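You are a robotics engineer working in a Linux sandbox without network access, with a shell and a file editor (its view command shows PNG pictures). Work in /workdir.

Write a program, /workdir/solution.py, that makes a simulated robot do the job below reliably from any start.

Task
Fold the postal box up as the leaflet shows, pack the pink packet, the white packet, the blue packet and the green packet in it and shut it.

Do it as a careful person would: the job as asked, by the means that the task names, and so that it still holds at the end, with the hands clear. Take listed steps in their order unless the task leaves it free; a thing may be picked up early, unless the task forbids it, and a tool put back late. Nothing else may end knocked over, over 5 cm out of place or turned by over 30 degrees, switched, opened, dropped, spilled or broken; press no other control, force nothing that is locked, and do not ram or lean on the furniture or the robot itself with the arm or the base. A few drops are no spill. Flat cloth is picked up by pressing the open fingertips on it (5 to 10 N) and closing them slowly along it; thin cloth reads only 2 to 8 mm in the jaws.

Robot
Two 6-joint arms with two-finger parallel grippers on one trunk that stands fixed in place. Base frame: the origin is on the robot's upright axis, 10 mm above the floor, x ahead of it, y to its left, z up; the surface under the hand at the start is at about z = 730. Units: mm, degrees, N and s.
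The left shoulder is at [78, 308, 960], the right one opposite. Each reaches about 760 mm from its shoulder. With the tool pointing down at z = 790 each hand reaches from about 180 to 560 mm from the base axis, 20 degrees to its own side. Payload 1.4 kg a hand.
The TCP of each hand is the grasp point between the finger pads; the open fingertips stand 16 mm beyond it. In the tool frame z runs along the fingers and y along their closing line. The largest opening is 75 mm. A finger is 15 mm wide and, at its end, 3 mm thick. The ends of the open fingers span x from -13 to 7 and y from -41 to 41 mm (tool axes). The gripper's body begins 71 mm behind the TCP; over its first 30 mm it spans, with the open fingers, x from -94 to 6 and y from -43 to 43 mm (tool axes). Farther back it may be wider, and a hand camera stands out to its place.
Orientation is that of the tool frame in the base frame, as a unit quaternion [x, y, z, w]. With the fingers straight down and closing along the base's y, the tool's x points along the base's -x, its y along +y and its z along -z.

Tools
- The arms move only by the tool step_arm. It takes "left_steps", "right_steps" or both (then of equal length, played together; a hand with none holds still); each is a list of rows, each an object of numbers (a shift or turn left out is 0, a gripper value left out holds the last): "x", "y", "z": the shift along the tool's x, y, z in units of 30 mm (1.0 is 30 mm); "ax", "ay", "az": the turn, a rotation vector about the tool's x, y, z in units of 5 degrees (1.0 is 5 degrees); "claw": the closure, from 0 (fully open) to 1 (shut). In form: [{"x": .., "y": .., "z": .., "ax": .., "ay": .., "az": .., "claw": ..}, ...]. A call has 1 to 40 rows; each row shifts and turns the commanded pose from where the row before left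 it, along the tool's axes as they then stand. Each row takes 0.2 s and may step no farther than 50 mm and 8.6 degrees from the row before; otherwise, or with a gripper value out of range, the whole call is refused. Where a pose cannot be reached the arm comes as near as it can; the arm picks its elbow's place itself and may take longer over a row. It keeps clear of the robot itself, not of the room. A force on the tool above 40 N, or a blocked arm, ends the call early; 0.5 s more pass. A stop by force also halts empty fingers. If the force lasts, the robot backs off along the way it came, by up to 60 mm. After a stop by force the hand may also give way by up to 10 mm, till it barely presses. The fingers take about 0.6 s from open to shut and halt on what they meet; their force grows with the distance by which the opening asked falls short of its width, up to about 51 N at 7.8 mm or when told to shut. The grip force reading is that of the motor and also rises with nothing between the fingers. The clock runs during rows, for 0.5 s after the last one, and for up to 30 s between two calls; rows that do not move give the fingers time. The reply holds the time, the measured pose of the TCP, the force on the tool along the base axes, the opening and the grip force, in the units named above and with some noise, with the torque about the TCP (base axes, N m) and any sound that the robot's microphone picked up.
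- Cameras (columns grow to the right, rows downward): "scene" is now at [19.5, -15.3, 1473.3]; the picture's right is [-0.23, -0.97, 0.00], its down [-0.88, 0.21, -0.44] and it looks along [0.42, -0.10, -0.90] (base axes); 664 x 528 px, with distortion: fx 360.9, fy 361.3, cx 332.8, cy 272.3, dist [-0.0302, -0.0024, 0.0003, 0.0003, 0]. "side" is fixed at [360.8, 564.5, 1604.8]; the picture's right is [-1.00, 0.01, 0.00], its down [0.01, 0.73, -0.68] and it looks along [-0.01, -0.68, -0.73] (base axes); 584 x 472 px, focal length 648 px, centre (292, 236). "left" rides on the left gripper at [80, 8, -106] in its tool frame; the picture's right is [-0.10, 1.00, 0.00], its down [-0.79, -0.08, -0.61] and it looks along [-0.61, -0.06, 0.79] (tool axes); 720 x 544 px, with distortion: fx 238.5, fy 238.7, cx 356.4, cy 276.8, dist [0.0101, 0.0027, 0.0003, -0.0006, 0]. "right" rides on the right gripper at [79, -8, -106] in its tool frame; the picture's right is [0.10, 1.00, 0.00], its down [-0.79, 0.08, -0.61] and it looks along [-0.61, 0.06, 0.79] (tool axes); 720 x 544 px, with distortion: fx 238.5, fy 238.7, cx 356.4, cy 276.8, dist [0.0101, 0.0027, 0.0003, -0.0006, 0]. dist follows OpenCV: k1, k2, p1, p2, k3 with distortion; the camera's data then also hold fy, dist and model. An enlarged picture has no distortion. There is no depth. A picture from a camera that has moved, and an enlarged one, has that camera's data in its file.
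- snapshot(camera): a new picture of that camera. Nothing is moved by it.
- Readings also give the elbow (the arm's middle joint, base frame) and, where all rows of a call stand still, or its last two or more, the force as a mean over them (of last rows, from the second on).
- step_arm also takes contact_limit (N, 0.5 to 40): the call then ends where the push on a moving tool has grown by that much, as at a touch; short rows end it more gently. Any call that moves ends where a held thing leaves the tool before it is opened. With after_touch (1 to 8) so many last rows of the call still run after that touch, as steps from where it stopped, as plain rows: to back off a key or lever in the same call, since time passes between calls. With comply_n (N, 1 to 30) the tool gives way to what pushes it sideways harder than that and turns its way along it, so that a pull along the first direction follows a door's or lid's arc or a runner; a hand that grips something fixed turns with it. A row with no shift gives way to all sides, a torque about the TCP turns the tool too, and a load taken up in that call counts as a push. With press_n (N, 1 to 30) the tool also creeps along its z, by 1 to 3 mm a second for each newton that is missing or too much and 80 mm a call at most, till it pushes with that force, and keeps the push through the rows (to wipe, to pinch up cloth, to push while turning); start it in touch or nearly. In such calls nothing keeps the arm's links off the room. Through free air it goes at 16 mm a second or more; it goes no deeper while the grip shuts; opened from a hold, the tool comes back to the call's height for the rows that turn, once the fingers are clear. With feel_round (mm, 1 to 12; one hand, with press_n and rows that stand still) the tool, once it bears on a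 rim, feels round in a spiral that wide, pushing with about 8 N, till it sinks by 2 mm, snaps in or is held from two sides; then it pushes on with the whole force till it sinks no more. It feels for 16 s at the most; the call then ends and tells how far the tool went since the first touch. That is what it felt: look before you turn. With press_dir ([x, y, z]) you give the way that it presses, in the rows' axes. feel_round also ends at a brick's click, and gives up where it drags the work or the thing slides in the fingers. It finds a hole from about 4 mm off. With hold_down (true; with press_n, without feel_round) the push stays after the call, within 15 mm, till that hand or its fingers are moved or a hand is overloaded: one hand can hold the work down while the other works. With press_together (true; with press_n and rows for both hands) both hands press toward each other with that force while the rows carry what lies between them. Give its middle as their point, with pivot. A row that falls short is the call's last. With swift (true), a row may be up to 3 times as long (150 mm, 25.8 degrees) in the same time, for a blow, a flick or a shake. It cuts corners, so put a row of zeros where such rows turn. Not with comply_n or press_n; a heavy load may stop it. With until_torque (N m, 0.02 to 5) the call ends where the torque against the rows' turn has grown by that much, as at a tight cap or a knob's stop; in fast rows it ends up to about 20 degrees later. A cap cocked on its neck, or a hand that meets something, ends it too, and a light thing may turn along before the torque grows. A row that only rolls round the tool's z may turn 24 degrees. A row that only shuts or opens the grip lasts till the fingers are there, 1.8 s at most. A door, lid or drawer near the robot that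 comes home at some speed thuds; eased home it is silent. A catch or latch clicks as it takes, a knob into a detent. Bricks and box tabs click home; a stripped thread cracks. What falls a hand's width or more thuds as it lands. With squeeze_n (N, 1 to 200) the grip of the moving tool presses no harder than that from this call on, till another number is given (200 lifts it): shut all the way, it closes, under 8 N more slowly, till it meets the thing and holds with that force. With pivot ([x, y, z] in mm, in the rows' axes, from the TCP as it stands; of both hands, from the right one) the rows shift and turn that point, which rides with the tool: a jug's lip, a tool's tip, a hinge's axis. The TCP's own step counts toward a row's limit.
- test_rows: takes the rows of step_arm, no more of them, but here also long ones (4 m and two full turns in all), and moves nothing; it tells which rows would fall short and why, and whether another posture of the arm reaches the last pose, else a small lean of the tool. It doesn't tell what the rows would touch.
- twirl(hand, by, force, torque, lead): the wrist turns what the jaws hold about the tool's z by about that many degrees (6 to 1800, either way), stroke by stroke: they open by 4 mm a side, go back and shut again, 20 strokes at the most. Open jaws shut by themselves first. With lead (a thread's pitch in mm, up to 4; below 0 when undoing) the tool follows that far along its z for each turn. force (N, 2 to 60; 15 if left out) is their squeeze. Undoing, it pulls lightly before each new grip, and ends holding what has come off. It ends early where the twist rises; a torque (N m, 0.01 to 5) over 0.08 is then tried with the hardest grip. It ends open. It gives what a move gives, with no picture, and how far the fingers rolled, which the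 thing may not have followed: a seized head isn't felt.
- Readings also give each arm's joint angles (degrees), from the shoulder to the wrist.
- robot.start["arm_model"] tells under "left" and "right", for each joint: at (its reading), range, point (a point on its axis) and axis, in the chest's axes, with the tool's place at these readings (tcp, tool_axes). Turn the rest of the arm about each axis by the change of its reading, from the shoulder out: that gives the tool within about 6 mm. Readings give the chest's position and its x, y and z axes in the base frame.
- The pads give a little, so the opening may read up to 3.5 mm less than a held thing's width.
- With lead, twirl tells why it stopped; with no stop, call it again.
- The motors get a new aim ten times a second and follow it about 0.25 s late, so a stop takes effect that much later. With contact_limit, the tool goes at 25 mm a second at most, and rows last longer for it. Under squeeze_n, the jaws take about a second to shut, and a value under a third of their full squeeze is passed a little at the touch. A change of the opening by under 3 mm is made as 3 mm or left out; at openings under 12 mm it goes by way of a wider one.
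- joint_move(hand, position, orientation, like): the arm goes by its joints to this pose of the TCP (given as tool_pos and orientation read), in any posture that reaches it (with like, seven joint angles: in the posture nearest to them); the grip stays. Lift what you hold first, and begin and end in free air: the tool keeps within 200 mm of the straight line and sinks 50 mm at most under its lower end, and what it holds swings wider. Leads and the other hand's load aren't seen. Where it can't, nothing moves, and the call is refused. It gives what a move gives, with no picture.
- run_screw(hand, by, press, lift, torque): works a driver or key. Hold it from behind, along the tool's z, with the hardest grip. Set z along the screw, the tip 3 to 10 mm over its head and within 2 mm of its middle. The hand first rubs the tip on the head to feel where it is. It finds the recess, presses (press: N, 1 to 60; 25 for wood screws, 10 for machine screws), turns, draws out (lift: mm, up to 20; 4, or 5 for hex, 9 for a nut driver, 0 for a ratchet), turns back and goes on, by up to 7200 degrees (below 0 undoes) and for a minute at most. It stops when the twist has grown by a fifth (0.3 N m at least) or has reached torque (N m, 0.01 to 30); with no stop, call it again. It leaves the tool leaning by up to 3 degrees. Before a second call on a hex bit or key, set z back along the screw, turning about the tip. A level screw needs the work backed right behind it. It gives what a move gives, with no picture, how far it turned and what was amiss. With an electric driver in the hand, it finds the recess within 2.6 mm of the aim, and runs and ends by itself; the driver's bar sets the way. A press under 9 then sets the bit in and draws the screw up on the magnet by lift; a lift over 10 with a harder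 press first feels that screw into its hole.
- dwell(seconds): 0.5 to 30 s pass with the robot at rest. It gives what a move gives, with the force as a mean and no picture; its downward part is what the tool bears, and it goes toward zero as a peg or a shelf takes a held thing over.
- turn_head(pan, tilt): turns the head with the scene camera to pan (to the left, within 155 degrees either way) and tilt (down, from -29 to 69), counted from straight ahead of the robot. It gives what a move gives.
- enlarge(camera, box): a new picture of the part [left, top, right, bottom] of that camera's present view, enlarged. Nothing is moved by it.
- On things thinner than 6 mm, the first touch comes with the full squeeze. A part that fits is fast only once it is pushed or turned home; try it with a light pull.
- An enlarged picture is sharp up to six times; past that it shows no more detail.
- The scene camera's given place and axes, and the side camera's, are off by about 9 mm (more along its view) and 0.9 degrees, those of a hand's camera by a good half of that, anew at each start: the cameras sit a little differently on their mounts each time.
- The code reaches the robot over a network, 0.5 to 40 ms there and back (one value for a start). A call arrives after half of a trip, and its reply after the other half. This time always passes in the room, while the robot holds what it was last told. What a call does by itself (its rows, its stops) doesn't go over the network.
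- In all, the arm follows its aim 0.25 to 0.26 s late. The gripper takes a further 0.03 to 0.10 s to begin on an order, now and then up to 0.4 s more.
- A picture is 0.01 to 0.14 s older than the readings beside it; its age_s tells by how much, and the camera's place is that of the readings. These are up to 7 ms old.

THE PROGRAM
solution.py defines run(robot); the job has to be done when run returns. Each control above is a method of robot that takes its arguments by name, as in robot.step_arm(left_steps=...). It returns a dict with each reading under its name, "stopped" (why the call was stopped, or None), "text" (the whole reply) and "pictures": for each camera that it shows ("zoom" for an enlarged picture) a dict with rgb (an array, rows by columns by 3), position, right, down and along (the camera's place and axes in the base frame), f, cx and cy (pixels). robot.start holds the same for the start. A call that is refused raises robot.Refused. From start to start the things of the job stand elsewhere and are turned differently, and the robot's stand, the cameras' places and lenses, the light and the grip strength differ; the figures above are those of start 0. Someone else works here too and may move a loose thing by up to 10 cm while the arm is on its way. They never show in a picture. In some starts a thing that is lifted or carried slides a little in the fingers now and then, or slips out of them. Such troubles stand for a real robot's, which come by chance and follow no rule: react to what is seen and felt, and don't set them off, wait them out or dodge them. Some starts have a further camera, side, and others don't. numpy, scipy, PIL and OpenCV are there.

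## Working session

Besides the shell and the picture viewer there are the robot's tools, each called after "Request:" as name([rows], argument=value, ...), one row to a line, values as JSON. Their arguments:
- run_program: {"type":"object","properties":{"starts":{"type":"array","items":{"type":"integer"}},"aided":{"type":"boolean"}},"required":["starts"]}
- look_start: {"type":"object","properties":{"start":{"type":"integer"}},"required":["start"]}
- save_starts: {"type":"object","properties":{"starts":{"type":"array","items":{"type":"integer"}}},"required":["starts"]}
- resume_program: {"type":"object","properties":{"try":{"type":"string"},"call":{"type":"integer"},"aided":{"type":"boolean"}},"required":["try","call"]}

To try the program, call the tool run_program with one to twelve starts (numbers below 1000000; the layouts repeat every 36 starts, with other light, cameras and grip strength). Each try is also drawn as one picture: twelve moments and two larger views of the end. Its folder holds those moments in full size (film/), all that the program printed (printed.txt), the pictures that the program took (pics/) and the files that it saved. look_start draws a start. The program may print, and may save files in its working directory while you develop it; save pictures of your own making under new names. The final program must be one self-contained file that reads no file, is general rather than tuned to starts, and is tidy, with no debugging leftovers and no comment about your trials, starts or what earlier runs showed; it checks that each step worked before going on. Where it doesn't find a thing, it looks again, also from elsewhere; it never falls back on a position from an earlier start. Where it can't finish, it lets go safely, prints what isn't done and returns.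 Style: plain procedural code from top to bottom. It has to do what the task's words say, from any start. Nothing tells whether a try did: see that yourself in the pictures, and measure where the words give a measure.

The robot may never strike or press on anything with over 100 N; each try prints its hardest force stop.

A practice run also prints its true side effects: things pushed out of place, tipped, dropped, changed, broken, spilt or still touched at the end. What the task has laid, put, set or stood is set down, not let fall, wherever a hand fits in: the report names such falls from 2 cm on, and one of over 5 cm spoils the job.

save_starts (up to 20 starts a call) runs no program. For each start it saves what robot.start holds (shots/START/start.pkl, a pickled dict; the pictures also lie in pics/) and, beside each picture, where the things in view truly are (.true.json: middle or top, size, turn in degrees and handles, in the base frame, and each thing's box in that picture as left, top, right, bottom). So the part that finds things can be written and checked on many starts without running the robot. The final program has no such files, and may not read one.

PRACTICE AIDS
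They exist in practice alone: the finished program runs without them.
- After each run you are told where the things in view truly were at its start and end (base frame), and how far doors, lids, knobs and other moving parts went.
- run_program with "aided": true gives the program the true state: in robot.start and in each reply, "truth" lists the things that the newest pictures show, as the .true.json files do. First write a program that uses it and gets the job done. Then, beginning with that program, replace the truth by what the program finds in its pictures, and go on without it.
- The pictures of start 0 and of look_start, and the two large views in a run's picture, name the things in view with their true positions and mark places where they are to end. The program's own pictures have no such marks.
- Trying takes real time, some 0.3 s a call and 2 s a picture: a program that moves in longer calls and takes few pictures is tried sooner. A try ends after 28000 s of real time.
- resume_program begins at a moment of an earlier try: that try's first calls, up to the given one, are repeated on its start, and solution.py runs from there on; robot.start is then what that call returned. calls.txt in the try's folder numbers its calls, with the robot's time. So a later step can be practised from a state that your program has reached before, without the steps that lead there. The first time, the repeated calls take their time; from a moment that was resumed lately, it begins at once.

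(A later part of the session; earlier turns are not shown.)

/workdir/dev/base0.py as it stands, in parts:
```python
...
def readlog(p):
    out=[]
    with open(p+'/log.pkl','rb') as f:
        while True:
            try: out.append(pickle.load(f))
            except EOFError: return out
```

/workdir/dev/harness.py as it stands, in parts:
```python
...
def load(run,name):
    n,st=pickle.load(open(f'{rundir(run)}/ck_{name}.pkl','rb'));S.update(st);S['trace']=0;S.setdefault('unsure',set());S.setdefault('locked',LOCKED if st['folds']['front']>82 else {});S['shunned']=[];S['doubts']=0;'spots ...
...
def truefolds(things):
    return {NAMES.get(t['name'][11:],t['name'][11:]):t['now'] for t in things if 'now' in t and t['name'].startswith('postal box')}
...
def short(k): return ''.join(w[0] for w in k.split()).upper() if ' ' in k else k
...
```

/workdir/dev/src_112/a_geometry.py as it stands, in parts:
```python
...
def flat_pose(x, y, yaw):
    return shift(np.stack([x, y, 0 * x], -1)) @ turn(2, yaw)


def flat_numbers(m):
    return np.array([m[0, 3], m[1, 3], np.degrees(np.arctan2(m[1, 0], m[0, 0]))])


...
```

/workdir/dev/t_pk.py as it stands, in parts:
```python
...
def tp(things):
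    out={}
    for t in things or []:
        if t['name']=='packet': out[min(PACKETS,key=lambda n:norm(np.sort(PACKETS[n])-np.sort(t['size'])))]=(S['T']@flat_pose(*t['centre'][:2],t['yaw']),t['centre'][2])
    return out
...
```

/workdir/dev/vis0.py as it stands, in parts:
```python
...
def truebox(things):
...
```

```bash
cd /workdir; head -c 29000 src/h_fold.py
```

```text
# ---------------------------------------------------------------- folding

def pointing(heading, lean=0.0):
    """Fingers down, camera toward heading, leaning by lean within the fingers' own plane (positive:
    the camera rises). The lower corner of the fingertips lies at the origin."""
    return turn(2, heading) @ turn(1, -lean) @ turn(0, 180) @ shift(np.interp(lean, (-4, 4), (-6, 4)), 0, 0)


def floor_holds(places, press=16.0, folds=None):
    """Ways to hold the box down with the shut fingertips on flat card. The push itself closes the last gap, so as not to drag it."""
    holds = []
    for hand, (x, y), heading, lean, roll in product(SIDE, places, range(0, 360, 30), (-40, -20, 0, 20), (-35, -18, 0, 18, 35)):
        tip = shift(x, y, CARD + 6) @ turn(2, heading) @ turn(0, roll) @ pointing(0, lean)
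        holds.append(make_move(hand, [shift(0, 0, 59) @ tip, shift(0, 0, 8) @ tip, tip, tip], 0,
                               ("table", "floor", "back", "lid"), np.hypot(lean + 10, roll) * press / 60,
                               [(0, 0, 0)] * 3 + [(0, 0, -press - 2)], folds=folds))
    return holds


def stop_holds(end, folds):
    """Ways to set the shut fingertips against the front (end = 1) or back (-1) wall, from outside."""
    holds = []
    for hand, y, lie in product(SIDE, (0, -25, 25), LIES):
        if end * lie[0, 2] < -0.4:
            edges = carry(lie, FINGER_EDGES)
            off = -(end * edges[edges[:, 2] < 14, 0]).min()
            tip = shift(end * (93.1 + off), y, 36) @ lie
            holds.append(make_move(hand, [shift(45 * end, 0, 45) @ tip, shift(12 * end, 0, 0) @ tip, tip, tip], 0, LID,
                                   off + abs(y) / 4, [(0, 0, 0)] * 3 + [(-0.4 * end, 0, 0)], folds=folds, lead=0.0))
    return holds


def take_hold(hold):
    if hold:
        begin_move(hold)
        for i, step in ((1, 12), (2, 2.5), (3, 4)):
            if not go_through(hold, i, i, step):
                break


def leave_hold(hold):
    if hold:
        slide(hold["hand"], tip_pose(hold["hand"]))
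        slide(hold["hand"], S["box"] @ hold["tips"][0], 10)


def wall_grips(name, angle, places=(0, -45, 45), leans=(-35, -20, -5, 10), out=22):
    """Fingertip pose and cost of each way to hold a panel from above at that angle."""
    return [(crease_frame(name, {name: angle}) @ shift(along, out, 3.4 * (name == "front")) @ turn(0, -90)
             @ pointing(heading, lean), abs(lean + 5) / 4 + abs(along) / 15)
            for along, heading, lean in product(places, (0, 180), leans)]


def tow_moves(names, way):
    """Take a standing wall, which brings it upright, and lead the box through the poses of way (counted from where it is)."""
    boxes = np.array([EYE, EYE, *way, way[-1]])
    lifts = shift(np.outer([55, *[0] * (len(boxes) - 2), 55], (0, 0, 1)))
    return [make_move(hand, lifts @ boxes @ grip, np.interp(S["folds"][name], (58, 85), (75, 36)), FRONT + tuple(names), cost,
                      boxes=boxes, name=name)
            for hand in SIDE for name in names for grip, cost in wall_grips(name, 91)]


def tow(move):
    hand, last = move["hand"], len(move["tips"]) - 1
    park(OTHER[hand])
    begin_move(move)
    if go_through(move, 1, 1, 8):
        set_jaws(hand, 0, squeeze_n=25)
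        go_through(move, 2, last - 1, 5, jaws=0)
    set_jaws(hand, 36, squeeze_n=200)
    slide(hand, shift(0, 0, 55) @ tip_pose(hand))
    shift_box(S["box"] @ move["boxes"][-1])
    S["folds"][move["name"]] = min(S["folds"][move["name"]] + 12, max(S["folds"][move["name"]], 80))


def panel_length(name):
    """How far a panel stands out from its crease, without tabs."""
    return carry(inv(CREASES[name]), np.insert(PANELS[name][3], 2, 0, 1))[:, 1].max() - 2.9 * (name == "inner")


def span_moves(name, inside, rows, press):
    """Moves in which one fingertip bears on the flat card, inside mm from a crease, and the other finger works
    the panel from outside. A row: roll of the hand about that fingertip, opening, and the panel's angle."""
    rolls, widths, angles = np.array([rows[0]] * 3 + rows + [rows[-1]], float).T
    crease = crease_frame(name, {name: 0})
    aside = max(inside + panel_length(name) * np.cos(np.radians(angles[0])) - 63, 0)
    lifts = shift([(0, aside, 60), (0, aside, 10), *[(0, 0, 0)] * len(rows), (0, aside, 5), (0, aside, 55)])
    spans = lifts @ turn(0, rolls) @ shift(np.outer(widths / 2, (0, 1, 0)))
    forces = [(0, 0, 0)] * 3 + [(0, 0, -press)] * (len(rows) - 1) + [(0, 0, 0)] * 2
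    moves = []
    for hand, along, heading, lean in product(SIDE, (0, -25, 25), (0, 180), (-30, -18, -8, -1, 16, 30)):
        bearing, lie = crease @ shift(along, -inside, CARD / 2), pointing(heading, lean)
        moves.append(make_move(hand, bearing @ spans @ lie, widths, ("table", PANELS[name][0], name, "front"),
                               abs(lean) / 4 + abs(along) / 15, forces, finger=0.8 * np.cos(np.radians(heading)),
                               folds={name: angles}, bearing=bearing, lie=lie, rolls=rolls))
    return moves


def lift_moves(name, dip=-2.0, roll=44):
    """Close the jaws on the edge of a panel that lies low, the outer finger dipping to it, and roll the hand inward."""
    start, length = S["folds"][name], panel_length(name)
    across = length * np.cos(np.radians(start))
    inside = 61 - across if start > 10 else 4 if name == "inner" else 12
    span = inside + across
    rows = [(dip, 75, start), (dip, span, start), (roll / 2, span - 5, start + 0.8 * roll), (roll, across, start + 12 + roll),
            (0, span + 8, start + 20)]
    return span_moves(name, inside, rows, 26 if start < 12 else 20)


def nip_moves(name, end, most_roll=36):
    """Nip a standing panel down toward the card that it hangs on."""
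    start, length = S["folds"][name], panel_length(name)
    inside, out = min(length + 9, 72 - length * np.cos(np.radians(start))), 0.62 * length
    angles = np.linspace(start, min(end, np.interp(inside - length, (-12, 0, 6), (120, 150, 180))), 10)
    edge, tip = ((r - 1.5j) * np.exp(1j * np.radians(angles)) + inside - 1.5j for r in (length, out))
    rolls = np.radians(np.clip(np.degrees(np.angle(tip)), -2, np.clip(0.8 * (angles - 55), -2, most_roll)))
    widths = np.maximum((tip * np.exp(-1j * rolls)).real, (edge * np.exp(-1j * rolls)).real)
    rows = list(zip(np.degrees(rolls), widths, angles))
    rest = max(start, 0.6 * (angles[-1] - 13))
    return span_moves(name, inside, [(rows[0][0], 75, start)] + rows + [(0.7 * most_roll, 40, rest + 30), (15, 72, rest)], 17)


def land(move):
    """Set the fingertips down on their place and press. Where they come down amiss, do it again."""
    hand, goal = move["hand"], S["box"] @ move["tips"][2]
    begin_move(move)
    move.update(offset=np.zeros(3), stage=(move["rolls"][0], 75, 0, 0.8))
    for _ in range(4):
        slide(hand, shift(move["offset"]) @ S["box"] @ move["tips"][1], 12)
        slide(hand, shift(move["offset"] + [(0, 0, 7), (0, 0, -4)]) @ goal, 2.5)
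        miss = (tip_pose(hand) - goal)[:3, 3] * (1, 1, 0)
        log("land", S["box"][:3, :3].T @ (tip_pose(hand) - goal)[:3, 3])
        if norm(miss) < 4:
            break
        move["offset"] -= 0.7 * miss
    forces = np.outer((0.1, 0.25, 0.45, 0.7, 1), S["box"][:3, :3] @ move["forces"][3])
    return follow(hand, [tip_joints(hand, shift(move["offset"]) @ goal)] * 5, forces,
                  (0, move.get("finger", 0) * move["widths"][3] / 2, 0))


def span_to(move, stages, rows=3, **options):
    """Roll the hand about its bearing fingertip, and shift it to suit the opening.
    A stage: roll, opening, inward push, and how far the load lies toward that fingertip (1) or the other (-1)."""
    hand, bearing = move["hand"], shift(move["offset"]) @ S["box"] @ move["bearing"]
    stages = np.vstack([move["stage"], stages])
    move["stage"] = stages[-1]
    roll, width, inward, share = np.vstack([np.linspace(a, b, rows + 1)[1:] for a, b in zip(stages, stages[1:])]).T
    halves = np.outer(width, (0, 0.5, 0))
    path = tip_joints(hand, bearing @ turn(0, roll) @ shift(halves) @ move["lie"])
    press = np.minimum(-move["forces"][3][2], np.interp(roll, (10, 35), (26, 20)))
    forces = -np.outer(press, (0, 0, 1)) - np.outer(inward, bearing[:3, 1])
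    ok = np.isfinite(path).all() and follow(hand, path, forces, halves * np.c_[share] * np.sign(move["finger"]), **options)
    spantrace(move, roll[-1], width[-1])
    return ok


def leave_span(move):
    """Let the panel spring back while the fingertip still bears on the card, then rise."""
    hand = move["hand"]
    span_to(move, (move["rolls"][-1], move["widths"][-1], 0, 1), 8, jaws=(S["width"][hand], move["widths"][-1]), squeeze_n=200)
    follow(hand, np.linspace(aimed_joints(hand), S["q"][hand], 4)[1:])
    slide(hand, S["box"] @ move["tips"][-2:], 8)


def lift(move):
    """Only a light grip keeps the edge on the fingertip. The jaws are not told to shut,
    or the inner finger would slide on across the crease."""
    hand, dip, span, across = move["hand"], move["rolls"][0], move["widths"][4], move["widths"][6]
    log("lift", hand, move["score"])
    park(*SIDE)
    if land(move):
        span_to(move, (dip, span, 1, 0.75), 5, jaws=(75, span - 5), squeeze_n=6 if move["seat"] else 14)
        if move["seat"]:
            span_to(move, (-3, S["width"][hand], 1, -0.8), jaws=across)
        span_to(move, (dip, S["width"][hand], 2.5, 0.7), jaws=across, squeeze_n=14)
        for roll in (1, 6, *np.linspace(15, move["rolls"].max(), 4)):
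            stage = roll, S["width"][hand], 2.5, min(1 + roll / 60, 1.2)
            if S["width"][hand] < across - 7 or not span_to(move, stage, 4, jaws=across - min(roll / 2.5, 9)):
                break
    leave_span(move)


def nip(move):
    hand = move["hand"]
    log("nip", hand, move["score"])
    park(*SIDE)
    if land(move):
        for roll, width in zip(move["rolls"][4:-3], move["widths"][4:-3]):
            if not span_to(move, (roll, width, 3, np.interp(width, (25, 40), (0, 0.8))), jaws=(S["width"][hand], width - 1), squeeze_n=20):
                break
        if move["linger"]:
            take_readings(S["robot"].dwell(seconds=move["linger"]))
    leave_span(move)


def list_finger_edges():
    """Points along the four long edges of the shut fingers."""
    depth = np.r_[0:30:1.5, 30:71:4]
    half = np.interp(depth, (0, 28, 70), (2, 6, 24))
    back = np.interp(depth, (0, 48, 60, 68), (-5, -48, -65, -92))
    return np.vstack([np.c_[x + 0 * depth, y, -depth] for x in (7, back) for y in (half, -half)])


FINGER_EDGES = list_finger_edges()
LIES = np.array([turn(2, toward) @ turn(1, tilt) @ turn(2, spin - toward) @ turn(0, 180)
                 for tilt, every in ((0, 360), (18, 60), (35, 30), (50, 30), (65, 30))
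                 for toward in range(0, 360, every) for spin in range(0, 360, 30)])


def crease_moment(name, degrees):
    """Rough moment (N mm) with which a crease resists being bent on to that angle."""
    length = np.ptp(carry(inv(CREASES[name]), np.c_[PANELS[name][3], np.zeros(len(PANELS[name][3]))])[:, 0])
    rest = S["folds"][name]
    return 1.14 * length * np.clip((degrees - rest) / (19 + 0.52 * rest), 0, 1)


def push_moves(name, folds, pushes, spots, shares=(0,), touch=(), strict=0.0):
    """Push on a panel's outer face with the shut fingertips while the folds go through the given angles.
    A spot is counted along and out from the crease; the hand turns by a share of what the panel turns.
    Strict is the cost of each mm along the crease by which the fingers meet the panel off the first spot."""
    frames = crease_frame(name, folds)
    count = len(frames)
    corners = carry(inv(CREASES[name]), np.c_[PANELS[name][3], np.zeros(len(PANELS[name][3]))])
    low, high = corners.min(0), corners.max(0)
    forces = np.vstack([np.zeros((2, 3)), np.reshape(pushes, (-1, 1)) * frames[:, :3, 2], np.zeros((2, 3))])
    padded = {key: np.r_[angles[0], angles[0], angles, angles[-1], angles[-1]] for key, angles in folds.items()}
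    moves = []
    for share, spot in product(shares, spots):
        spins = [motion(np.r_[0, 0, 0, share * unmotion(frame @ inv(frames[count // 2]))[3:]]) for frame in frames]
        lies = np.array(spins) @ LIES[:, None]
        lies = lies[lies[:, :, 2, 2].max(1) < 0]
        x, y, z = np.moveaxis(np.swapaxes(frames[:, :3, :3], 1, 2) @ lies[..., :3, :3] @ FINGER_EDGES.T, -2, 0)
        along, out = (np.reshape(value, (-1, 1)) for value in spot)
        z *= (x + along > low[0]) & (x + along < high[0]) & (y + out > low[1]) & (y + out < high[1])
        off = np.maximum(z.max(-1), 0)
        astray = np.where(z > off[..., None] - 1, np.abs(x + along - np.reshape(spots[0][0], (-1, 1))), 99).min(-1)
        tips = shift((frames @ shift(0, 0, -CARD / 2))[:, :3, 3] + along * frames[:, :3, 0] + out * frames[:, :3, 1] - off[..., None] * frames[:, :3, 2]) @ lies
        backward = unit(-frames[0, :3, 2] * (1, 1, frames[0, 2, 2] < 0) - 0.5 * tips[:, 0, :3, 2] * (1, 1, 0))
        before = shift((12 + 14 * max(frames[0, 2, 2], 0)) * backward) @ tips[:, 0]
        after = shift(-15 * frames[-1, :3, 2]) @ tips[:, -1] @ shift(0, 0, -10)
        tips = np.concatenate([np.stack([shift(0, 0, 25) @ before @ shift(0, 0, -25), before], 1), tips,
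                               np.stack([after, shift(0, 0, 30) @ after @ shift(0, 0, -25)], 1)], 1)
        sunk = np.maximum(1.5 - (tips[..., 2, :3] @ FINGER_EDGES.T).min(-1) - tips[..., 2, 3], 0)
        tips[..., 2, 3] += sunk
        across = norm(np.cross(tips[..., :3, 2], forces), axis=-1).max(1)
        costs = 1.5 * off.max(1) + 2 * across + 3 * sunk.max(1) + np.abs(spot[0] - spots[0][0]).max() / 15 + (strict * astray).max(1)
        moves += [make_move(hand, tip, 0, ("table", name, *touch), cost, forces, folds=padded)
                  for tip, cost, worst in zip(tips, costs, off.max(1)) if worst < 18 for hand in SIDE]
    return moves


def ear_moves(name, end):
    """The ear's side gives way to the push, inward at first and a little outward later. The push had better
    begin low down, or the leaning side may wedge the ear's corner on the card beneath."""
    side, angles = PANELS[name][0], np.linspace(S["folds"][name], end, 10)
    leans = np.interp(angles, (45, 100, 150), (10, 0, -3)) * np.clip((angles - angles[0]) / 20, 0, 1)
    outs, up = np.interp(angles, (45, 130), (45, 37)), np.sign(crease_frame(name)[2, 0])
    spots = [(up * np.interp(angles, (45, 100), heights), outs) for heights in ((-10, -2), (-2, -2), (6, 6))]
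    return push_moves(name, {name: angles, side: S["folds"][side] + leans}, crease_moment(name, angles) / outs, spots, (0, 0.5),
                      strict=0.6 * (np.abs(angles - 23) < 15))


def bear_through(move, first, last, jaws=None, sinking=None):
    """Play poses one at a time, adding to the aims what the joints were held back by.
    With sinking, the hand keeps whatever height its push has brought it to, and stops once it is that low.
    It is then not aimed far below the table, which it would strike when the card gives way."""
    hand, hold = move["hand"], move.get("hold")
    braced, misses = np.zeros(3), [0]
    jaws = np.broadcast_to(move["widths"] if jaws is None else jaws, len(move["tips"]))
    aims = None if S["unsure"] else S["aim"]
    for i in list(range(first, last + 1)) + [last]:
        brace = -0.6 * move["forces"][i] * (1, 1, 0)
        if hold:
            place = S["want"][hold["hand"]]
            yielded = "lead" in hold and norm((tip_pose(hold["hand"]) - tip_pose(hold["hand"], place))[:3, 3]) > 2.5
            if yielded:
                hold["lead"] = np.clip(hold["lead"] + 0.8 * (place - S["q"][hold["hand"]]), -MOST_LEAD, MOST_LEAD)
            if yielded or aims is not S["aim"] or norm(brace - braced) > 0.6 + 0.05 * norm(hold["forces"][-1]):
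                braced, aims = brace, S["aim"]
                follow(hold["hand"], [place], S["box"][:3, :3] @ (hold["forces"][-1] + brace), lead=hold.get("lead", 0.0))
        goal = S["box"] @ move["tips"][i]
        if sinking:
            goal[2, 3] = tip_pose(hand)[2, 3]
            if goal[2, 3] < sinking:
                return True
        if not follow(hand, [tip_joints(hand, goal)], S["box"][:3, :3] @ move["forces"][i], lead=move.get("lead", 0.0),
                      lowest=-3 if sinking else -np.inf, jaws=jaws[i]):
            return bool(sinking and tip_pose(hand)[2, 3] < sinking)
        if sinking:
            goal[2, 3] = tip_pose(hand)[2, 3]
        move["lead"] = np.clip(move.get("lead", 0.0) + 0.8 * (tip_joints(hand, goal) - S["q"][hand]), -MOST_LEAD, MOST_LEAD)
        trace(move, i)
        misses.append(norm((tip_pose(hand) - goal)[:3, 3]))
        if min(misses[-2:]) > move.get("slack", 13) and not sinking:
            return False
    return not sinking


def push(move):
    log("push", move["hand"], move["score"])
    take_hold(move["hold"])
    begin_move(move)
    last = len(move["tips"]) - 3
    done = go_through(move, 1, 1, 10) and bear_through(move, 2, last)
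    go_through(move, last + 1, last + 2, 6)
    leave_hold(move["hold"])
    return done


FRONT = ("table", "front", "top", "inner", "left front ear", "right front ear")


def on_inner_wall(front, top, inner, out):
    return carry(crease_frame("inner", {"front": front, "top": top, "inner": inner}), (0, out, -CARD / 2))[[0, 2]]


def raise_moves():
    """Get under the inner wall's edge and push until the front wall stands against the ears."""
    front, top, inner = (S["folds"][name] for name in ("front", "top", "inner"))
    folds = {"front": np.r_[front, np.linspace(front + 7, 95, 9)], "top": top + np.r_[0, 5, [10] * 8], "inner": inner + np.r_[0, 8, [16] * 8]}
    outs = np.interp(sum(folds.values()), (15, 45, 90), (44, 36, 28))
    return push_moves("inner", folds, np.r_[0, 2, [3.2] * 8], [(0, outs), (-20, outs), (20, outs)], (0, 0.2), FRONT)


def crease_moves(depth):
    """Grip the inner wall and the strip on top as one, and bend the front wall away under them.
    The crease between strip and front wall would otherwise stay straight, and the tabs hang too high."""
    front, slant = S["folds"]["front"], sum(S["folds"][name] for name in ("front", "top", "inner"))
    fronts, slants = np.r_[front, np.linspace(front, 5, 6), 62, 62], np.r_[slant, np.linspace(slant, 128, 6), 124, 124]
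    folds = {"front": fronts, "top": slants - fronts, "inner": 0 * fronts}
    carried = crease_frame("top", folds) @ inv(crease_frame("top", {"top": slant - front}))
    forces = ((0, 0, -4) - 6 * crease_frame("front", folds)[:, :3, 2]) * np.c_[[0, 0, 0.8, 1, 0.8, 0.6, 0.6, 0, 0]]
    backs = shift(np.outer([-65, *[0] * 7, -65], (0, 0, 1)))
    return [make_move(hand, carried @ grip @ backs, 44, FRONT, cost, forces, folds=folds, squeeze=34, slack=35)
            for hand, (grip, cost) in product(SIDE, wall_grips("top", slant - front, (0, -20, 20), (-25, -12, 0, 12), depth))]


def front_moves(rows):
    """Moves with a finger on either side of the front wall, which end in the poses for seating its tabs and leaving.
    A row: x and z of the inner fingertip, outward tilt of the hand, opening, push along x and z, and the three folds."""
    ending = [(*place, 0, 0, 90, 90, 90) for place in ((80, 8, 0, 15), (86, 13.5, -17, 15), (51, 20, 0, 75), (51, 115, 0, 75))]
    x, z, tilt, width, fx, fz, front, top, inner = np.array(rows + ending, float).T
    spans = shift(np.c_[x, 0 * x, z]) @ turn(1, tilt) @ shift(np.outer(width, (0.5, 0, 0)))
    return [make_move(hand, shift(0, along, 0) @ spans @ pointing(heading, lean), width, FRONT + ("floor",), abs(lean) / 3 + abs(along) / 8,
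                      np.c_[fx, 0 * x, fz], folds={"front": front, "top": top, "inner": inner})
            for hand, along, heading, lean in product(SIDE, (0, -22, 22, -45, 45), (90, -90), (-25, -12, 0, 12))]


def roll_moves():
    """The outer finger stands the front wall up, and the inner one rolls the inner wall over the ears and down behind them.
    Ears that were dragged into the box hold it up; then it is drawn outward to free them, and pressed again.
    The hardest pushes come with narrower jaws, so that the wall's edge cannot wedge on a finger that has dropped past it."""
    now = np.array([S["folds"][name] for name in ("front", "top", "inner")])
    over = [(80, 47, 20, 45, 3, 0), (82, 50, 21, 38, 2, 0), (83, 56, 25, 26, 0, 3)]
    pressed = [(84, 62, 34, 15, -2, 8), (86, 62, 42, 12, -2, 11), (88, 60, 48, 11, 1, 12), (90, 58, 52, 10, 4, 14), (91, 58, 54, 9, 7, 14)]
    rocked = [(80, 78, 33, 9, -8, 12), (74, 82, 30, 9, -8, 11), (72, 82, 30, 10, -5, 9), (72, 80, 28, 12, 0, 4), (78, 80, 32, 13, 2, 7),
              (84, 80, 36, 12, 3, 9), (88, 80, 42, 11, 4, 12), (91, 75, 46, 10, 6, 14), (91, 70, 52, 9, 10, 14)]
    closed = [(90, 86, 66, 0, 1, 3), (90, 86, 78, 0, 1, 1), (90, 86, 86, 0, 1, 0)]
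    rows = []
    for front, top, inner, tilt, inward, down in over + pressed + rocked + closed:
        x, z = on_inner_wall(front, top, inner, 37 if down < 12 else 31)
        tip = (x - 91.6 + 1j * (z - 1.5)) * np.exp(-1j * np.radians(front)) + 1.5j
        slope = np.radians(front + tilt)
        width = tip.imag / np.sin(slope) if front + tilt > 90 else ((48 - tip) * np.exp(1j * slope)).real
        rows.append((x, z, tilt, width, -inward, -down, front, top, inner))
    start, end = on_inner_wall(*now, 36) + (12, 0), np.array(rows[0][:2])
    before = [(*start + (end - start) * (share, np.sin(share * np.pi / 2)) + (up / 2, up), *rows[0][2:4], -3 * share, 0,
               now[0] + share * (80 - now[0]), *now[1:]) for share, up in ((0, 40), (0, 0), (0.35, 0), (0.7, 0))]
    return front_moves(before + rows)


def rail_holds():
    """Ways to press on the doubled wall's top, with the shut fingertips across it."""
    tips = [(shift(88.5, y, 51) @ turn(0, roll) @ pointing(heading), abs(y) / 4 + abs(roll) / 2)
            for y, heading, roll in product((0, -30, 30), (0, 180, 35, 145, -35, -145), (0, -15, 15))]
    return [make_move(hand, shift(np.outer((50, 8, 0, 0), (0, 0, 1))) @ tip, 0, FRONT, cost, [(0, 0, 0)] * 3 + [(0, 0, -21)])
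            for hand, (tip, cost) in product(SIDE, tips)]


def seat_tabs(move):
    """With the jaws round the doubled wall, an inward tilt of the hand levers the tabs over their slots.
    The hand then bears down and eases the tilt off, until it slides and takes the inner wall along."""
    hand, (upright, tilted) = move["hand"], S["box"] @ move["tips"][-4:-2]
    go_through(move["hold"], 3, 3)
    set_jaws(hand, 20)
    slide(hand, upright, 4, jaws=15)
    rep("start",hand)
    slide(hand, tilted, 3)
    rep("tilted",hand)
    follow(hand, [S["want"][hand]] * 8, np.outer(np.linspace(0.12, 1, 8), (0, 0, -20)))
    rep("pressed",hand)
    slide(hand, between(tilted, upright, 99, 1)[11], 1, (0, 0, -20))
    log("seat", S["width"][hand], here(hand)[2], S["robot"].folds.get("top"))
    slide(hand, tip_pose(hand))


def roll_front(move):
    """The hand leaves wide open, or the inner wall could wedge on its finger."""
    hand, hold, last = move["hand"], move["hold"], len(move["tips"]) - 5
    log("roll", hand, move["score"])
    take_hold(hold)
    begin_move(move)
    down = go_through(move, 1, 1, 10)
    if down and last > 1:
        S["clicks"] = 0
        if down := bear_through(move, 2, 6) and bear_through(move, 7, last - 3, sinking=31):
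            bear_through({**move, "lead": 0.0}, last - 2, last)
    for _ in range(4):
        if down and S["clicks"] < 2:
            seat_tabs(move)
    slide(hand, tip_pose(hand))
    go_through(hold, 3, 3)
    set_jaws(hand, 75)
    slide(hand, S["box"] @ move["tips"][-1 - down:], 8)
    leave_hold(hold)


def hoist_moves(end):
    """Grip the standing flap and swing the lid with the back wall off the table, keeping both taut."""
    back, lid, flap = (S["folds"][name] for name in ("back", "lid", "flap"))
    backs = np.r_[back, np.linspace(back, end, 6), [0.35 * end] * 2]
    lids = np.maximum(lid, (0, 0, 5, 8, 10, 10, 10, 0, 0))
    moves = []
    for share in (0.6, 0.4, 0.25):
        flaps = np.r_[(flap - (1 - share) * (backs - back + lids - lid))[:-2], [flap + 4] * 2]
        folds = {"back": backs, "lid": lids, "flap": flaps}
        carried = crease_frame("flap", folds) @ inv(crease_frame("flap"))
        pulls = turn(1, backs + lids)[:, :3, :3] @ (-3.5, 0, 1.8) * np.c_[[0, 0, 0.6, 1, 1, 1, 1, 0, 0]]
        for hand, (grip, cost) in product(SIDE, wall_grips("flap", flap, (0, -30, 30), (-20, -5, 10, 25), 20)):
            tips = carried @ grip
            tips[[0, -1]] = tips[[0, -1]] @ shift(0, 0, -45)
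            moves.append(make_move(hand, tips, 36, ("flap",), cost + 40 * (0.6 - share), pulls, folds=folds, squeeze=20))
    return moves


def twist_moves(name, end):
    """Grip an ear from above and turn it in about its crease."""
    side, start = PANELS[name][0], S["folds"][name]
    folds = {name: np.r_[start, np.linspace(start, end, 6), [max(start, springs_back_to(end))] * 2],
             side: np.maximum(S["folds"][side], (0, 0, 83, 85, 85, 85, 85, 85, 85))}
    up = np.sign(crease_frame(name)[2, 0])
    frames = crease_frame(name, folds) @ turn(1, 90 * up) @ turn(2, 90)
    backs = shift(np.outer([-45, *[0] * 7, -45], (0, 0, 1)))
    return [make_move(hand, frames @ shift(out, 0, 3) @ pointing(heading, lean) @ backs, 30, (name, side), abs(lean) / 4 + 3 * (heading == 0),
                      folds=folds, squeeze=25)
            for hand, (heading, lean, out) in product(SIDE, ((180, 0, 42), (180, -15, 37), (180, -30, 40), (180, 15, 46),
                                                             (0, 0, 45), (0, -15, 49), (0, -30, 47)))]


def lead_panel(move):
    """Grip a panel, lead it through the move's poses, and ease it back before letting go."""
    hand = move["hand"]
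    log("lead", hand, move["score"])
    park(*SIDE)
    take_hold(move["hold"])
    begin_move(move)
    if led := go_through(move, 1, 1, 6) and bear_through(move, 1, 1):
        set_jaws(hand, 0, squeeze_n=move["squeeze"])
        led = bear_through(move, 2, 6, jaws=0) and norm((tip_pose(hand) - S["box"] @ move["tips"][6])[:3, 3]) < 22
        go_through(move, 7, 7, 8, jaws=0)
    set_jaws(hand, move["widths"][-1])
    go_through(move, 8, 8, 8)
    leave_hold(move["hold"])
    return led


LID = ("table", "lid", "flap", "back", "front", "top", "inner")


def back_moves():
    """Push the lid from behind until the back wall stands upright."""
    back, lid = S["folds"]["back"], S["folds"]["lid"]
    folds = {"back": np.r_[np.linspace(back, 90, 8), 90], "lid": np.r_[lid, [8] * 7, 15]}
    return push_moves("lid", folds, np.r_[0, [1.5] * 8], [(0, 155), (-40, 155), (40, 155)], (0, 0.3), ("flap",))


def swing_moves():
    """Push the lid up from behind and on until it hangs over the box."""
    back, lid = S["folds"]["back"], S["folds"]["lid"]
    folds = {"back": np.r_[np.linspace(back, 90, 7), [90] * 7], "lid": np.maximum(lid, np.r_[0, [12] * 6, np.linspace(20, 62, 7)])}
    outs = np.interp(folds["back"] + folds["lid"], (75, 125), (155, 90))
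    return push_moves("lid", folds, np.r_[0, 240 / outs[1:]], [(0, outs), (-25, outs), (25, outs)], (0, 0.2), ("flap",))


def tuck_moves():
    """One fingertip of the open hand holds the lid down while the other bends the flap in behind the front wall.
    A step: the lid's angle, that other fingertip's place along and under the lid, and the push on the lid."""
    steps = [(50, 205, 24, 0), (61, 205, 24, 0), (68, 205, 24, 1.6), (68, 188, 24, 1.6), (68, 180, 24, 1.6), (68, 173, 24, 1.6),
             (69, 167, 24, 1.6), (73, 167, 24, 2), (77, 167, 23, 2), (80.5, 168, 21, 2), (82, 178, 17, 3), (84, 190, 6, 4),
             (86, 200, -3, 4), (88.5, 210, -6, 4), (89, 210, -6, 4), (89, 210, -6, 0), (60, 210, -6, 0)]
    lid, along, under, down = np.array(steps).T
    flap = np.maximum(np.degrees(np.arctan2(under, along - 174.4)), S["folds"]["flap"])
    frames = crease_frame("lid", {"back": 90, "lid": lid})
    slope = np.arcsin((under + CARD / 2) / 74)
    middles = (frames @ np.c_[0 * lid, along - 37 * np.cos(slope), under - 37 * np.sin(slope), 1 + 0 * lid][..., None])[:, :3, 0]
    spans = shift(middles) @ turn(1, np.degrees(slope) - 90 + np.r_[68, 68, lid[2:-1], 90])
    forces = frames[:, :3, 2] * down[:, None] - frames[:, :3, 1] * (crease_moment("flap", flap) / 27 * (lid < 81))[:, None]
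    return [make_move(hand, shift(0, side, 0) @ spans @ pointing(heading, lean), 75, LID, abs(lean) / 3 + abs(side) / 5, forces,
                      folds={"back": 90 + 0 * lid, "lid": np.r_[62, 62, lid[2:-1], 90], "flap": flap})
            for hand, side, heading, lean in product(SIDE, (0, -25, 25), (90, -90), (-25, -12, 0, 12, 25))]


def of_hand(hand, moves):
    return [move for move in moves if move["hand"] == hand]


def plan_shutting(swings, tucks):
    """The swing for one hand, and with it the tuck for the other, each with the spare hand as a backstop."""
    folds, 
```

```bash
cd /workdir; tail -c +29001 src/h_fold.py
```

```text
plans = dict(S["folds"]), []
    for hand in SIDE:
        S["folds"].update(back=90, lid=62)
        tuck = choose(of_hand(OTHER[hand], tucks[0]), tucks[1])
        S["folds"].update(folds)
        swing = tuck and choose(of_hand(hand, swings[0]), swings[1], tuck["balls"][:3])
        if swing:
            plans.append({**swing, "tuck": tuck, "score": min(swing["score"], tuck["score"])})
    return best_found(plans)


def shut(swing):
    tuck, stop = swing["tuck"], swing["tuck"]["hold"]
    log("shut", swing["hand"], swing["score"])
    take_hold(swing["hold"])
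    begin_move(swing)
    swung = go_through(swing, 1, 1, 10) and bear_through(swing, 2, 15)
    leave_hold(swing["hold"])
    if swung:
        S["folds"].update(back=90, lid=62)
        begin_move(tuck)
        bear_through({**tuck, "hold": None}, 1, 2)
    go_through(swing, 16, 17, 8)
    if swung:
        take_hold(stop)
        if bear_through(tuck, 3, 9):
            slide(stop["hand"], tip_pose(stop["hand"]))
            bear_through({**tuck, "hold": None}, 10, 14)
        go_through(tuck, 15, 16, 5)
        S["folds"].update(lid=90, flap=88)
        leave_hold(stop)
```

```bash
cd /workdir; tail -12 runs/112_start20/o.txt | cut -c1-200; ls runs/112_start20 | head -5; cat dev/t_calls.py; cd dev; cat > q_.py <<'E'
from t_pk import *
load((112,20),'s8')
L=readlog((112,20))
last=None
for n,c,k,r in L:
    if n<1090: continue
    t=r.get('truth') or []
    b=truebox(t)
    if not b: continue
    B=S['T']@flat_pose(*b[0][:2],b[1])
    v=' '.join(f"{k} {flat_numbers(inv(B)@p).round()} {z}" for k,(p,z) in tp(t).items())
    f=truefolds(t)
    v2=' '.join(f"{short(k)} {f[k]:.0f}" for k in ('back','lid','flap','left wing','right wing') if k in f)
    if n<1150 and (v,v2)!=last: print(n,c[:4],''.join(x[0] for x in k if x.endswith('_steps')),flat_numbers(B).round(),v2,v if not last or v!=last[0] else '')
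    last=v,v2
E
python3 q_.py
```

```text
[1099] CHECKPOINT s8
[1099] DONE 8 pack the packets 2839
[1099] shut right 40.1
[1159] look [443. -14.  77.] err [ 1.  -0.7 -0.4] 0.76 1.00 back 50/48 lid 46/47 flap 60/62
[1159] shut right 50.8
[1185] look [452.   2.  75.] err [ 0.9 -0.6 -0.7] 0.80 1.00 back 53/60 lid 49/50 flap 61/61
[1185] shut right 49.8
[1209] look [463.  16.  72.] err [ 0.5 -0.9 -0.5] 0.80 1.00 back 53/60 lid 49/55 flap 61/61
[1209] shut right 49.8
[1274] look [480.  53.  70.] err [ 0.7 -1.5 -0.4] 0.80 1.00 back 50/49 lid 48/49 flap 75/62
[1274] GIVEUP the lid does not stay shut
[1274] CHECKPOINT end
calls.txt
ck_100.pkl
ck_1005.pkl
ck_1006.pkl
ck_1019.pkl
from t_pk import *
# t_calls.py run start ck a b folds
r=(sys.argv[1],sys.argv[2]);load(r,sys.argv[3]);a,b=int(sys.argv[4]),int(sys.argv[5]);names=sys.argv[6].replace('_',' ').split(',')
for n,c,k,rp in readlog(r):
    if a<=n<=b and 'left_tool_pos' in rp:
        take_readings(rp);f=truefolds(rp.get('truth') or []);h='left' if 'left_steps' in k else 'right';T=inv(S['box'])@tip_pose(h)
        print(n,h[0],len(k.get(h+'_steps',())),','.join(f"{f.get(x,np.nan):.0f}" for x in names),T[:3,3].round(),f"w{S['width'][h]:.0f}",'F',(S['box'][:3,:3].T@rp[h+'_ft_force']).round(),*(['q',S['q'][h].round()] if len(sys.argv)>7 else []),(rp['stopped'] or '')[:18])
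1090 step l [432. -31.  77.] flap 59 pink [25. 43. 88.] 761.0 white [-42.  45. -92.] 758.0 blue [ 26. -43.  91.] 759.0 green [ 304. -106.  105.] 759.0
1091 step l [432. -31.  77.] flap 59 pink [25. 43. 88.] 761.0 white [-42.  45. -92.] 758.0 blue [ 26. -43.  91.] 759.0 green [ 301. -107.  104.] 759.0
1092 step l [432. -31.  77.] back 30 pink [25. 43. 88.] 761.0 white [-42.  45. -92.] 758.0 blue [ 26. -43.  91.] 759.0 green [-31. -58.  91.] 788.0
1093 step l [432. -31.  77.] back 30 LW 94 pink [25. 43. 88.] 761.0 white [-42.  45. -92.] 758.0 blue [ 26. -43.  91.] 759.0 green [-43. -51.  91.] 775.0
1094 step l [432. -31.  77.] back 30 lid -0 pink [25. 43. 88.] 761.0 white [-42.  45. -92.] 758.0 blue [ 26. -43.  91.] 759.0 green [-43. -51.  91.] 762.0
1095 step l [432. -31.  77.] back 30 lid -0 pink [25. 43. 88.] 761.0 white [-42.  44. -92.] 758.0 blue [ 26. -43.  91.] 759.0 green [-43. -51.  91.] 762.0
1096 step l [432. -31.  77.] back 30 lid -0 LW 94 pink [25. 43. 88.] 761.0 white [-42.  45. -92.] 758.0 blue [ 26. -43.  91.] 759.0 green [-43. -51.  91.] 762.0
1097 step l [432. -31.  77.] lid -0 flap 59 LW 94 RW 93 
1101 step l [432. -31.  77.] flap 59 
1102 step l [432. -31.  77.] back 30 
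1106 step r [432. -31.  77.] lid -0 flap 59 RW 93 
1108 step l [431. -31.  78.] lid -0 flap 59 RW 93 pink [25. 41. 87.] 761.0 white [-42.  44. -93.] 758.0 blue [ 25. -45.  90.] 759.0 green [-44. -51.  90.] 762.0
1109 step r [431. -31.  78.] lid -0 flap 59 LW 94 RW 93 
1110 step l [431. -32.  78.] lid -0 flap 59 LW 94 RW 93 pink [26. 41. 87.] 761.0 white [-41.  44. -93.] 758.0 blue [ 26. -45.  90.] 759.0 green [-43. -51.  90.] 762.0
1111 step r [431. -32.  78.] lid 2 flap 59 LW 94 RW 93 
1112 step r [431. -32.  78.] lid 3 flap 59 LW 94 RW 93 
1113 step r [431. -32.  78.] lid 4 flap 59 LW 94 RW 93 pink [26. 41. 87.] 761.0 white [-42.  44. -93.] 758.0 blue [ 26. -45.  90.] 759.0 green [-43. -51.  90.] 762.0
1114 step r [431. -32.  78.] lid 6 flap 59 LW 94 RW 93 
1115 step r [431. -32.  78.] lid 7 flap 59 LW 94 RW 93 
1116 step r [431. -32.  78.] back 90 lid 12 flap 59 LW 94 RW 93 pink [26. 41. 87.] 761.0 white [-41.  44. -93.] 758.0 blue [ 26. -45.  90.] 759.0 green [-43. -51.  90.] 762.0
1117 step r [431. -32.  78.] back 90 lid 21 flap 59 LW 94 RW 93 
1118 step r [431. -32.  77.] back 90 lid 29 flap 59 LW 94 RW 93 pink [25. 42. 88.] 761.0 white [-42.  44. -92.] 758.0 blue [ 27. -44.  91.] 759.0 green [-42. -52.  91.] 762.0
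1119 step r [431. -32.  77.] back 90 lid 35 flap 59 LW 94 RW 93 pink [25. 42. 88.] 761.0 white [-43.  43. -92.] 758.0 blue [ 27. -44.  91.] 759.0 green [-42. -52.  91.] 762.0
1120 step r [431. -32.  77.] back 90 lid 42 flap 59 RW 93 pink [25. 42. 88.] 761.0 white [-43.  43. -92.] 758.0 blue [ 27. -44.  91.] 759.0 green [-44. -51.  91.] 762.0
1121 step r [431. -32.  77.] back 90 lid 50 flap 59 RW 93 
1122 step r [431. -32.  77.] back 90 lid 57 flap 59 RW 93 
1123 step r [431. -32.  77.] back 90 lid 64 flap 59 RW 93 pink [25. 42. 88.] 761.0 white [-43.  43. -92.] 758.0 blue [ 26. -44.  91.] 759.0 green [-44. -51.  91.] 762.0
1124 step r [431. -32.  77.] back 90 lid 65 flap 59 RW 93 
1126 step l [431. -32.  77.] back 90 lid 65 flap 59 RW 93 pink [25. 42. 88.] 761.0 white [-43.  43. -92.] 758.0 blue [ 27. -44.  91.] 759.0 green [-44. -51.  91.] 762.0
1128 step l [431. -31.  77.] back 90 lid 65 flap 59 LW 94 RW 93 pink [24. 42. 88.] 761.0 white [-43.  43. -92.] 758.0 blue [ 26. -44.  91.] 759.0 green [-44. -51.  91.] 762.0
1130 step l [431. -31.  77.] back 90 lid 68 flap 59 RW 93 
1132 step r [431. -31.  77.] back 90 lid 68 flap 59 LW 94 RW 93 
1133 step r [431. -31.  77.] back 90 lid 68 flap 59 
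1136 step r [432. -30.  77.] back 90 lid 68 flap 59 pink [24. 43. 88.] 761.0 white [-44.  44. -92.] 758.0 blue [ 24. -44.  91.] 759.0 green [-45. -51.  91.] 762.0
1137 step r [432. -30.  77.] back 90 lid 68 flap 59 pink [24. 43. 88.] 761.0 white [-43.  44. -92.] 758.0 blue [ 25. -43.  91.] 759.0 green [-44. -51.  91.] 762.0
1138 step l [432. -30.  77.] back 90 lid 70 flap 59 
1139 step r [432. -28.  77.] back 90 lid 70 flap 59 pink [24. 42. 88.] 761.0 white [-43.  43. -92.] 758.0 blue [ 25. -43.  91.] 759.0 green [-44. -51.  91.] 762.0
1140 step l [432. -28.  77.] back 90 lid 69 flap 80 LW 94 
1141 step r [432. -28.  77.] back 89 lid 70 flap 80 LW 94 
1142 step l [432. -28.  77.] back 86 lid 72 flap 92 LW 94 RW 93 pink [25. 42. 88.] 761.0 white [-43.  43. -92.] 758.0 blue [ 25. -43.  91.] 759.0 green [-44. -51.  91.] 762.0
1143 step r [432. -28.  77.] back 86 lid 72 flap 93 LW 94 RW 93 
1144 step l [432. -28.  77.] back 85 lid 75 flap 108 LW 94 RW 93 pink [25. 42. 88.] 761.0 white [-43.  43. -92.] 758.0 blue [ 26. -44.  91.] 759.0 green [-44. -51.  91.] 762.0
1145 step l [432. -28.  77.] back 86 lid 79 flap 108 LW 94 pink [24. 42. 88.] 761.0 white [-43.  43. -92.] 758.0 blue [ 26. -44.  91.] 759.0 green [-44. -51.  91.] 762.0
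1146 step l [433. -28.  77.] back 86 lid 82 flap 108 pink [24. 43. 88.] 761.0 white [-43.  44. -92.] 758.0 blue [ 24. -44.  90.] 759.0 green [-45. -50.  91.] 762.0
1147 step l [433. -28.  77.] back 86 lid 83 flap 108 
1148 step l [433. -28.  77.] back 86 lid 84 flap 108 
1149 step r [433. -30.  77.] back 86 lid 84 flap 108 pink [25. 42. 87.] 761.0 white [-42.  44. -92.] 758.0 blue [ 25. -43.  90.] 759.0 green [-44. -51.  90.] 762.0
```

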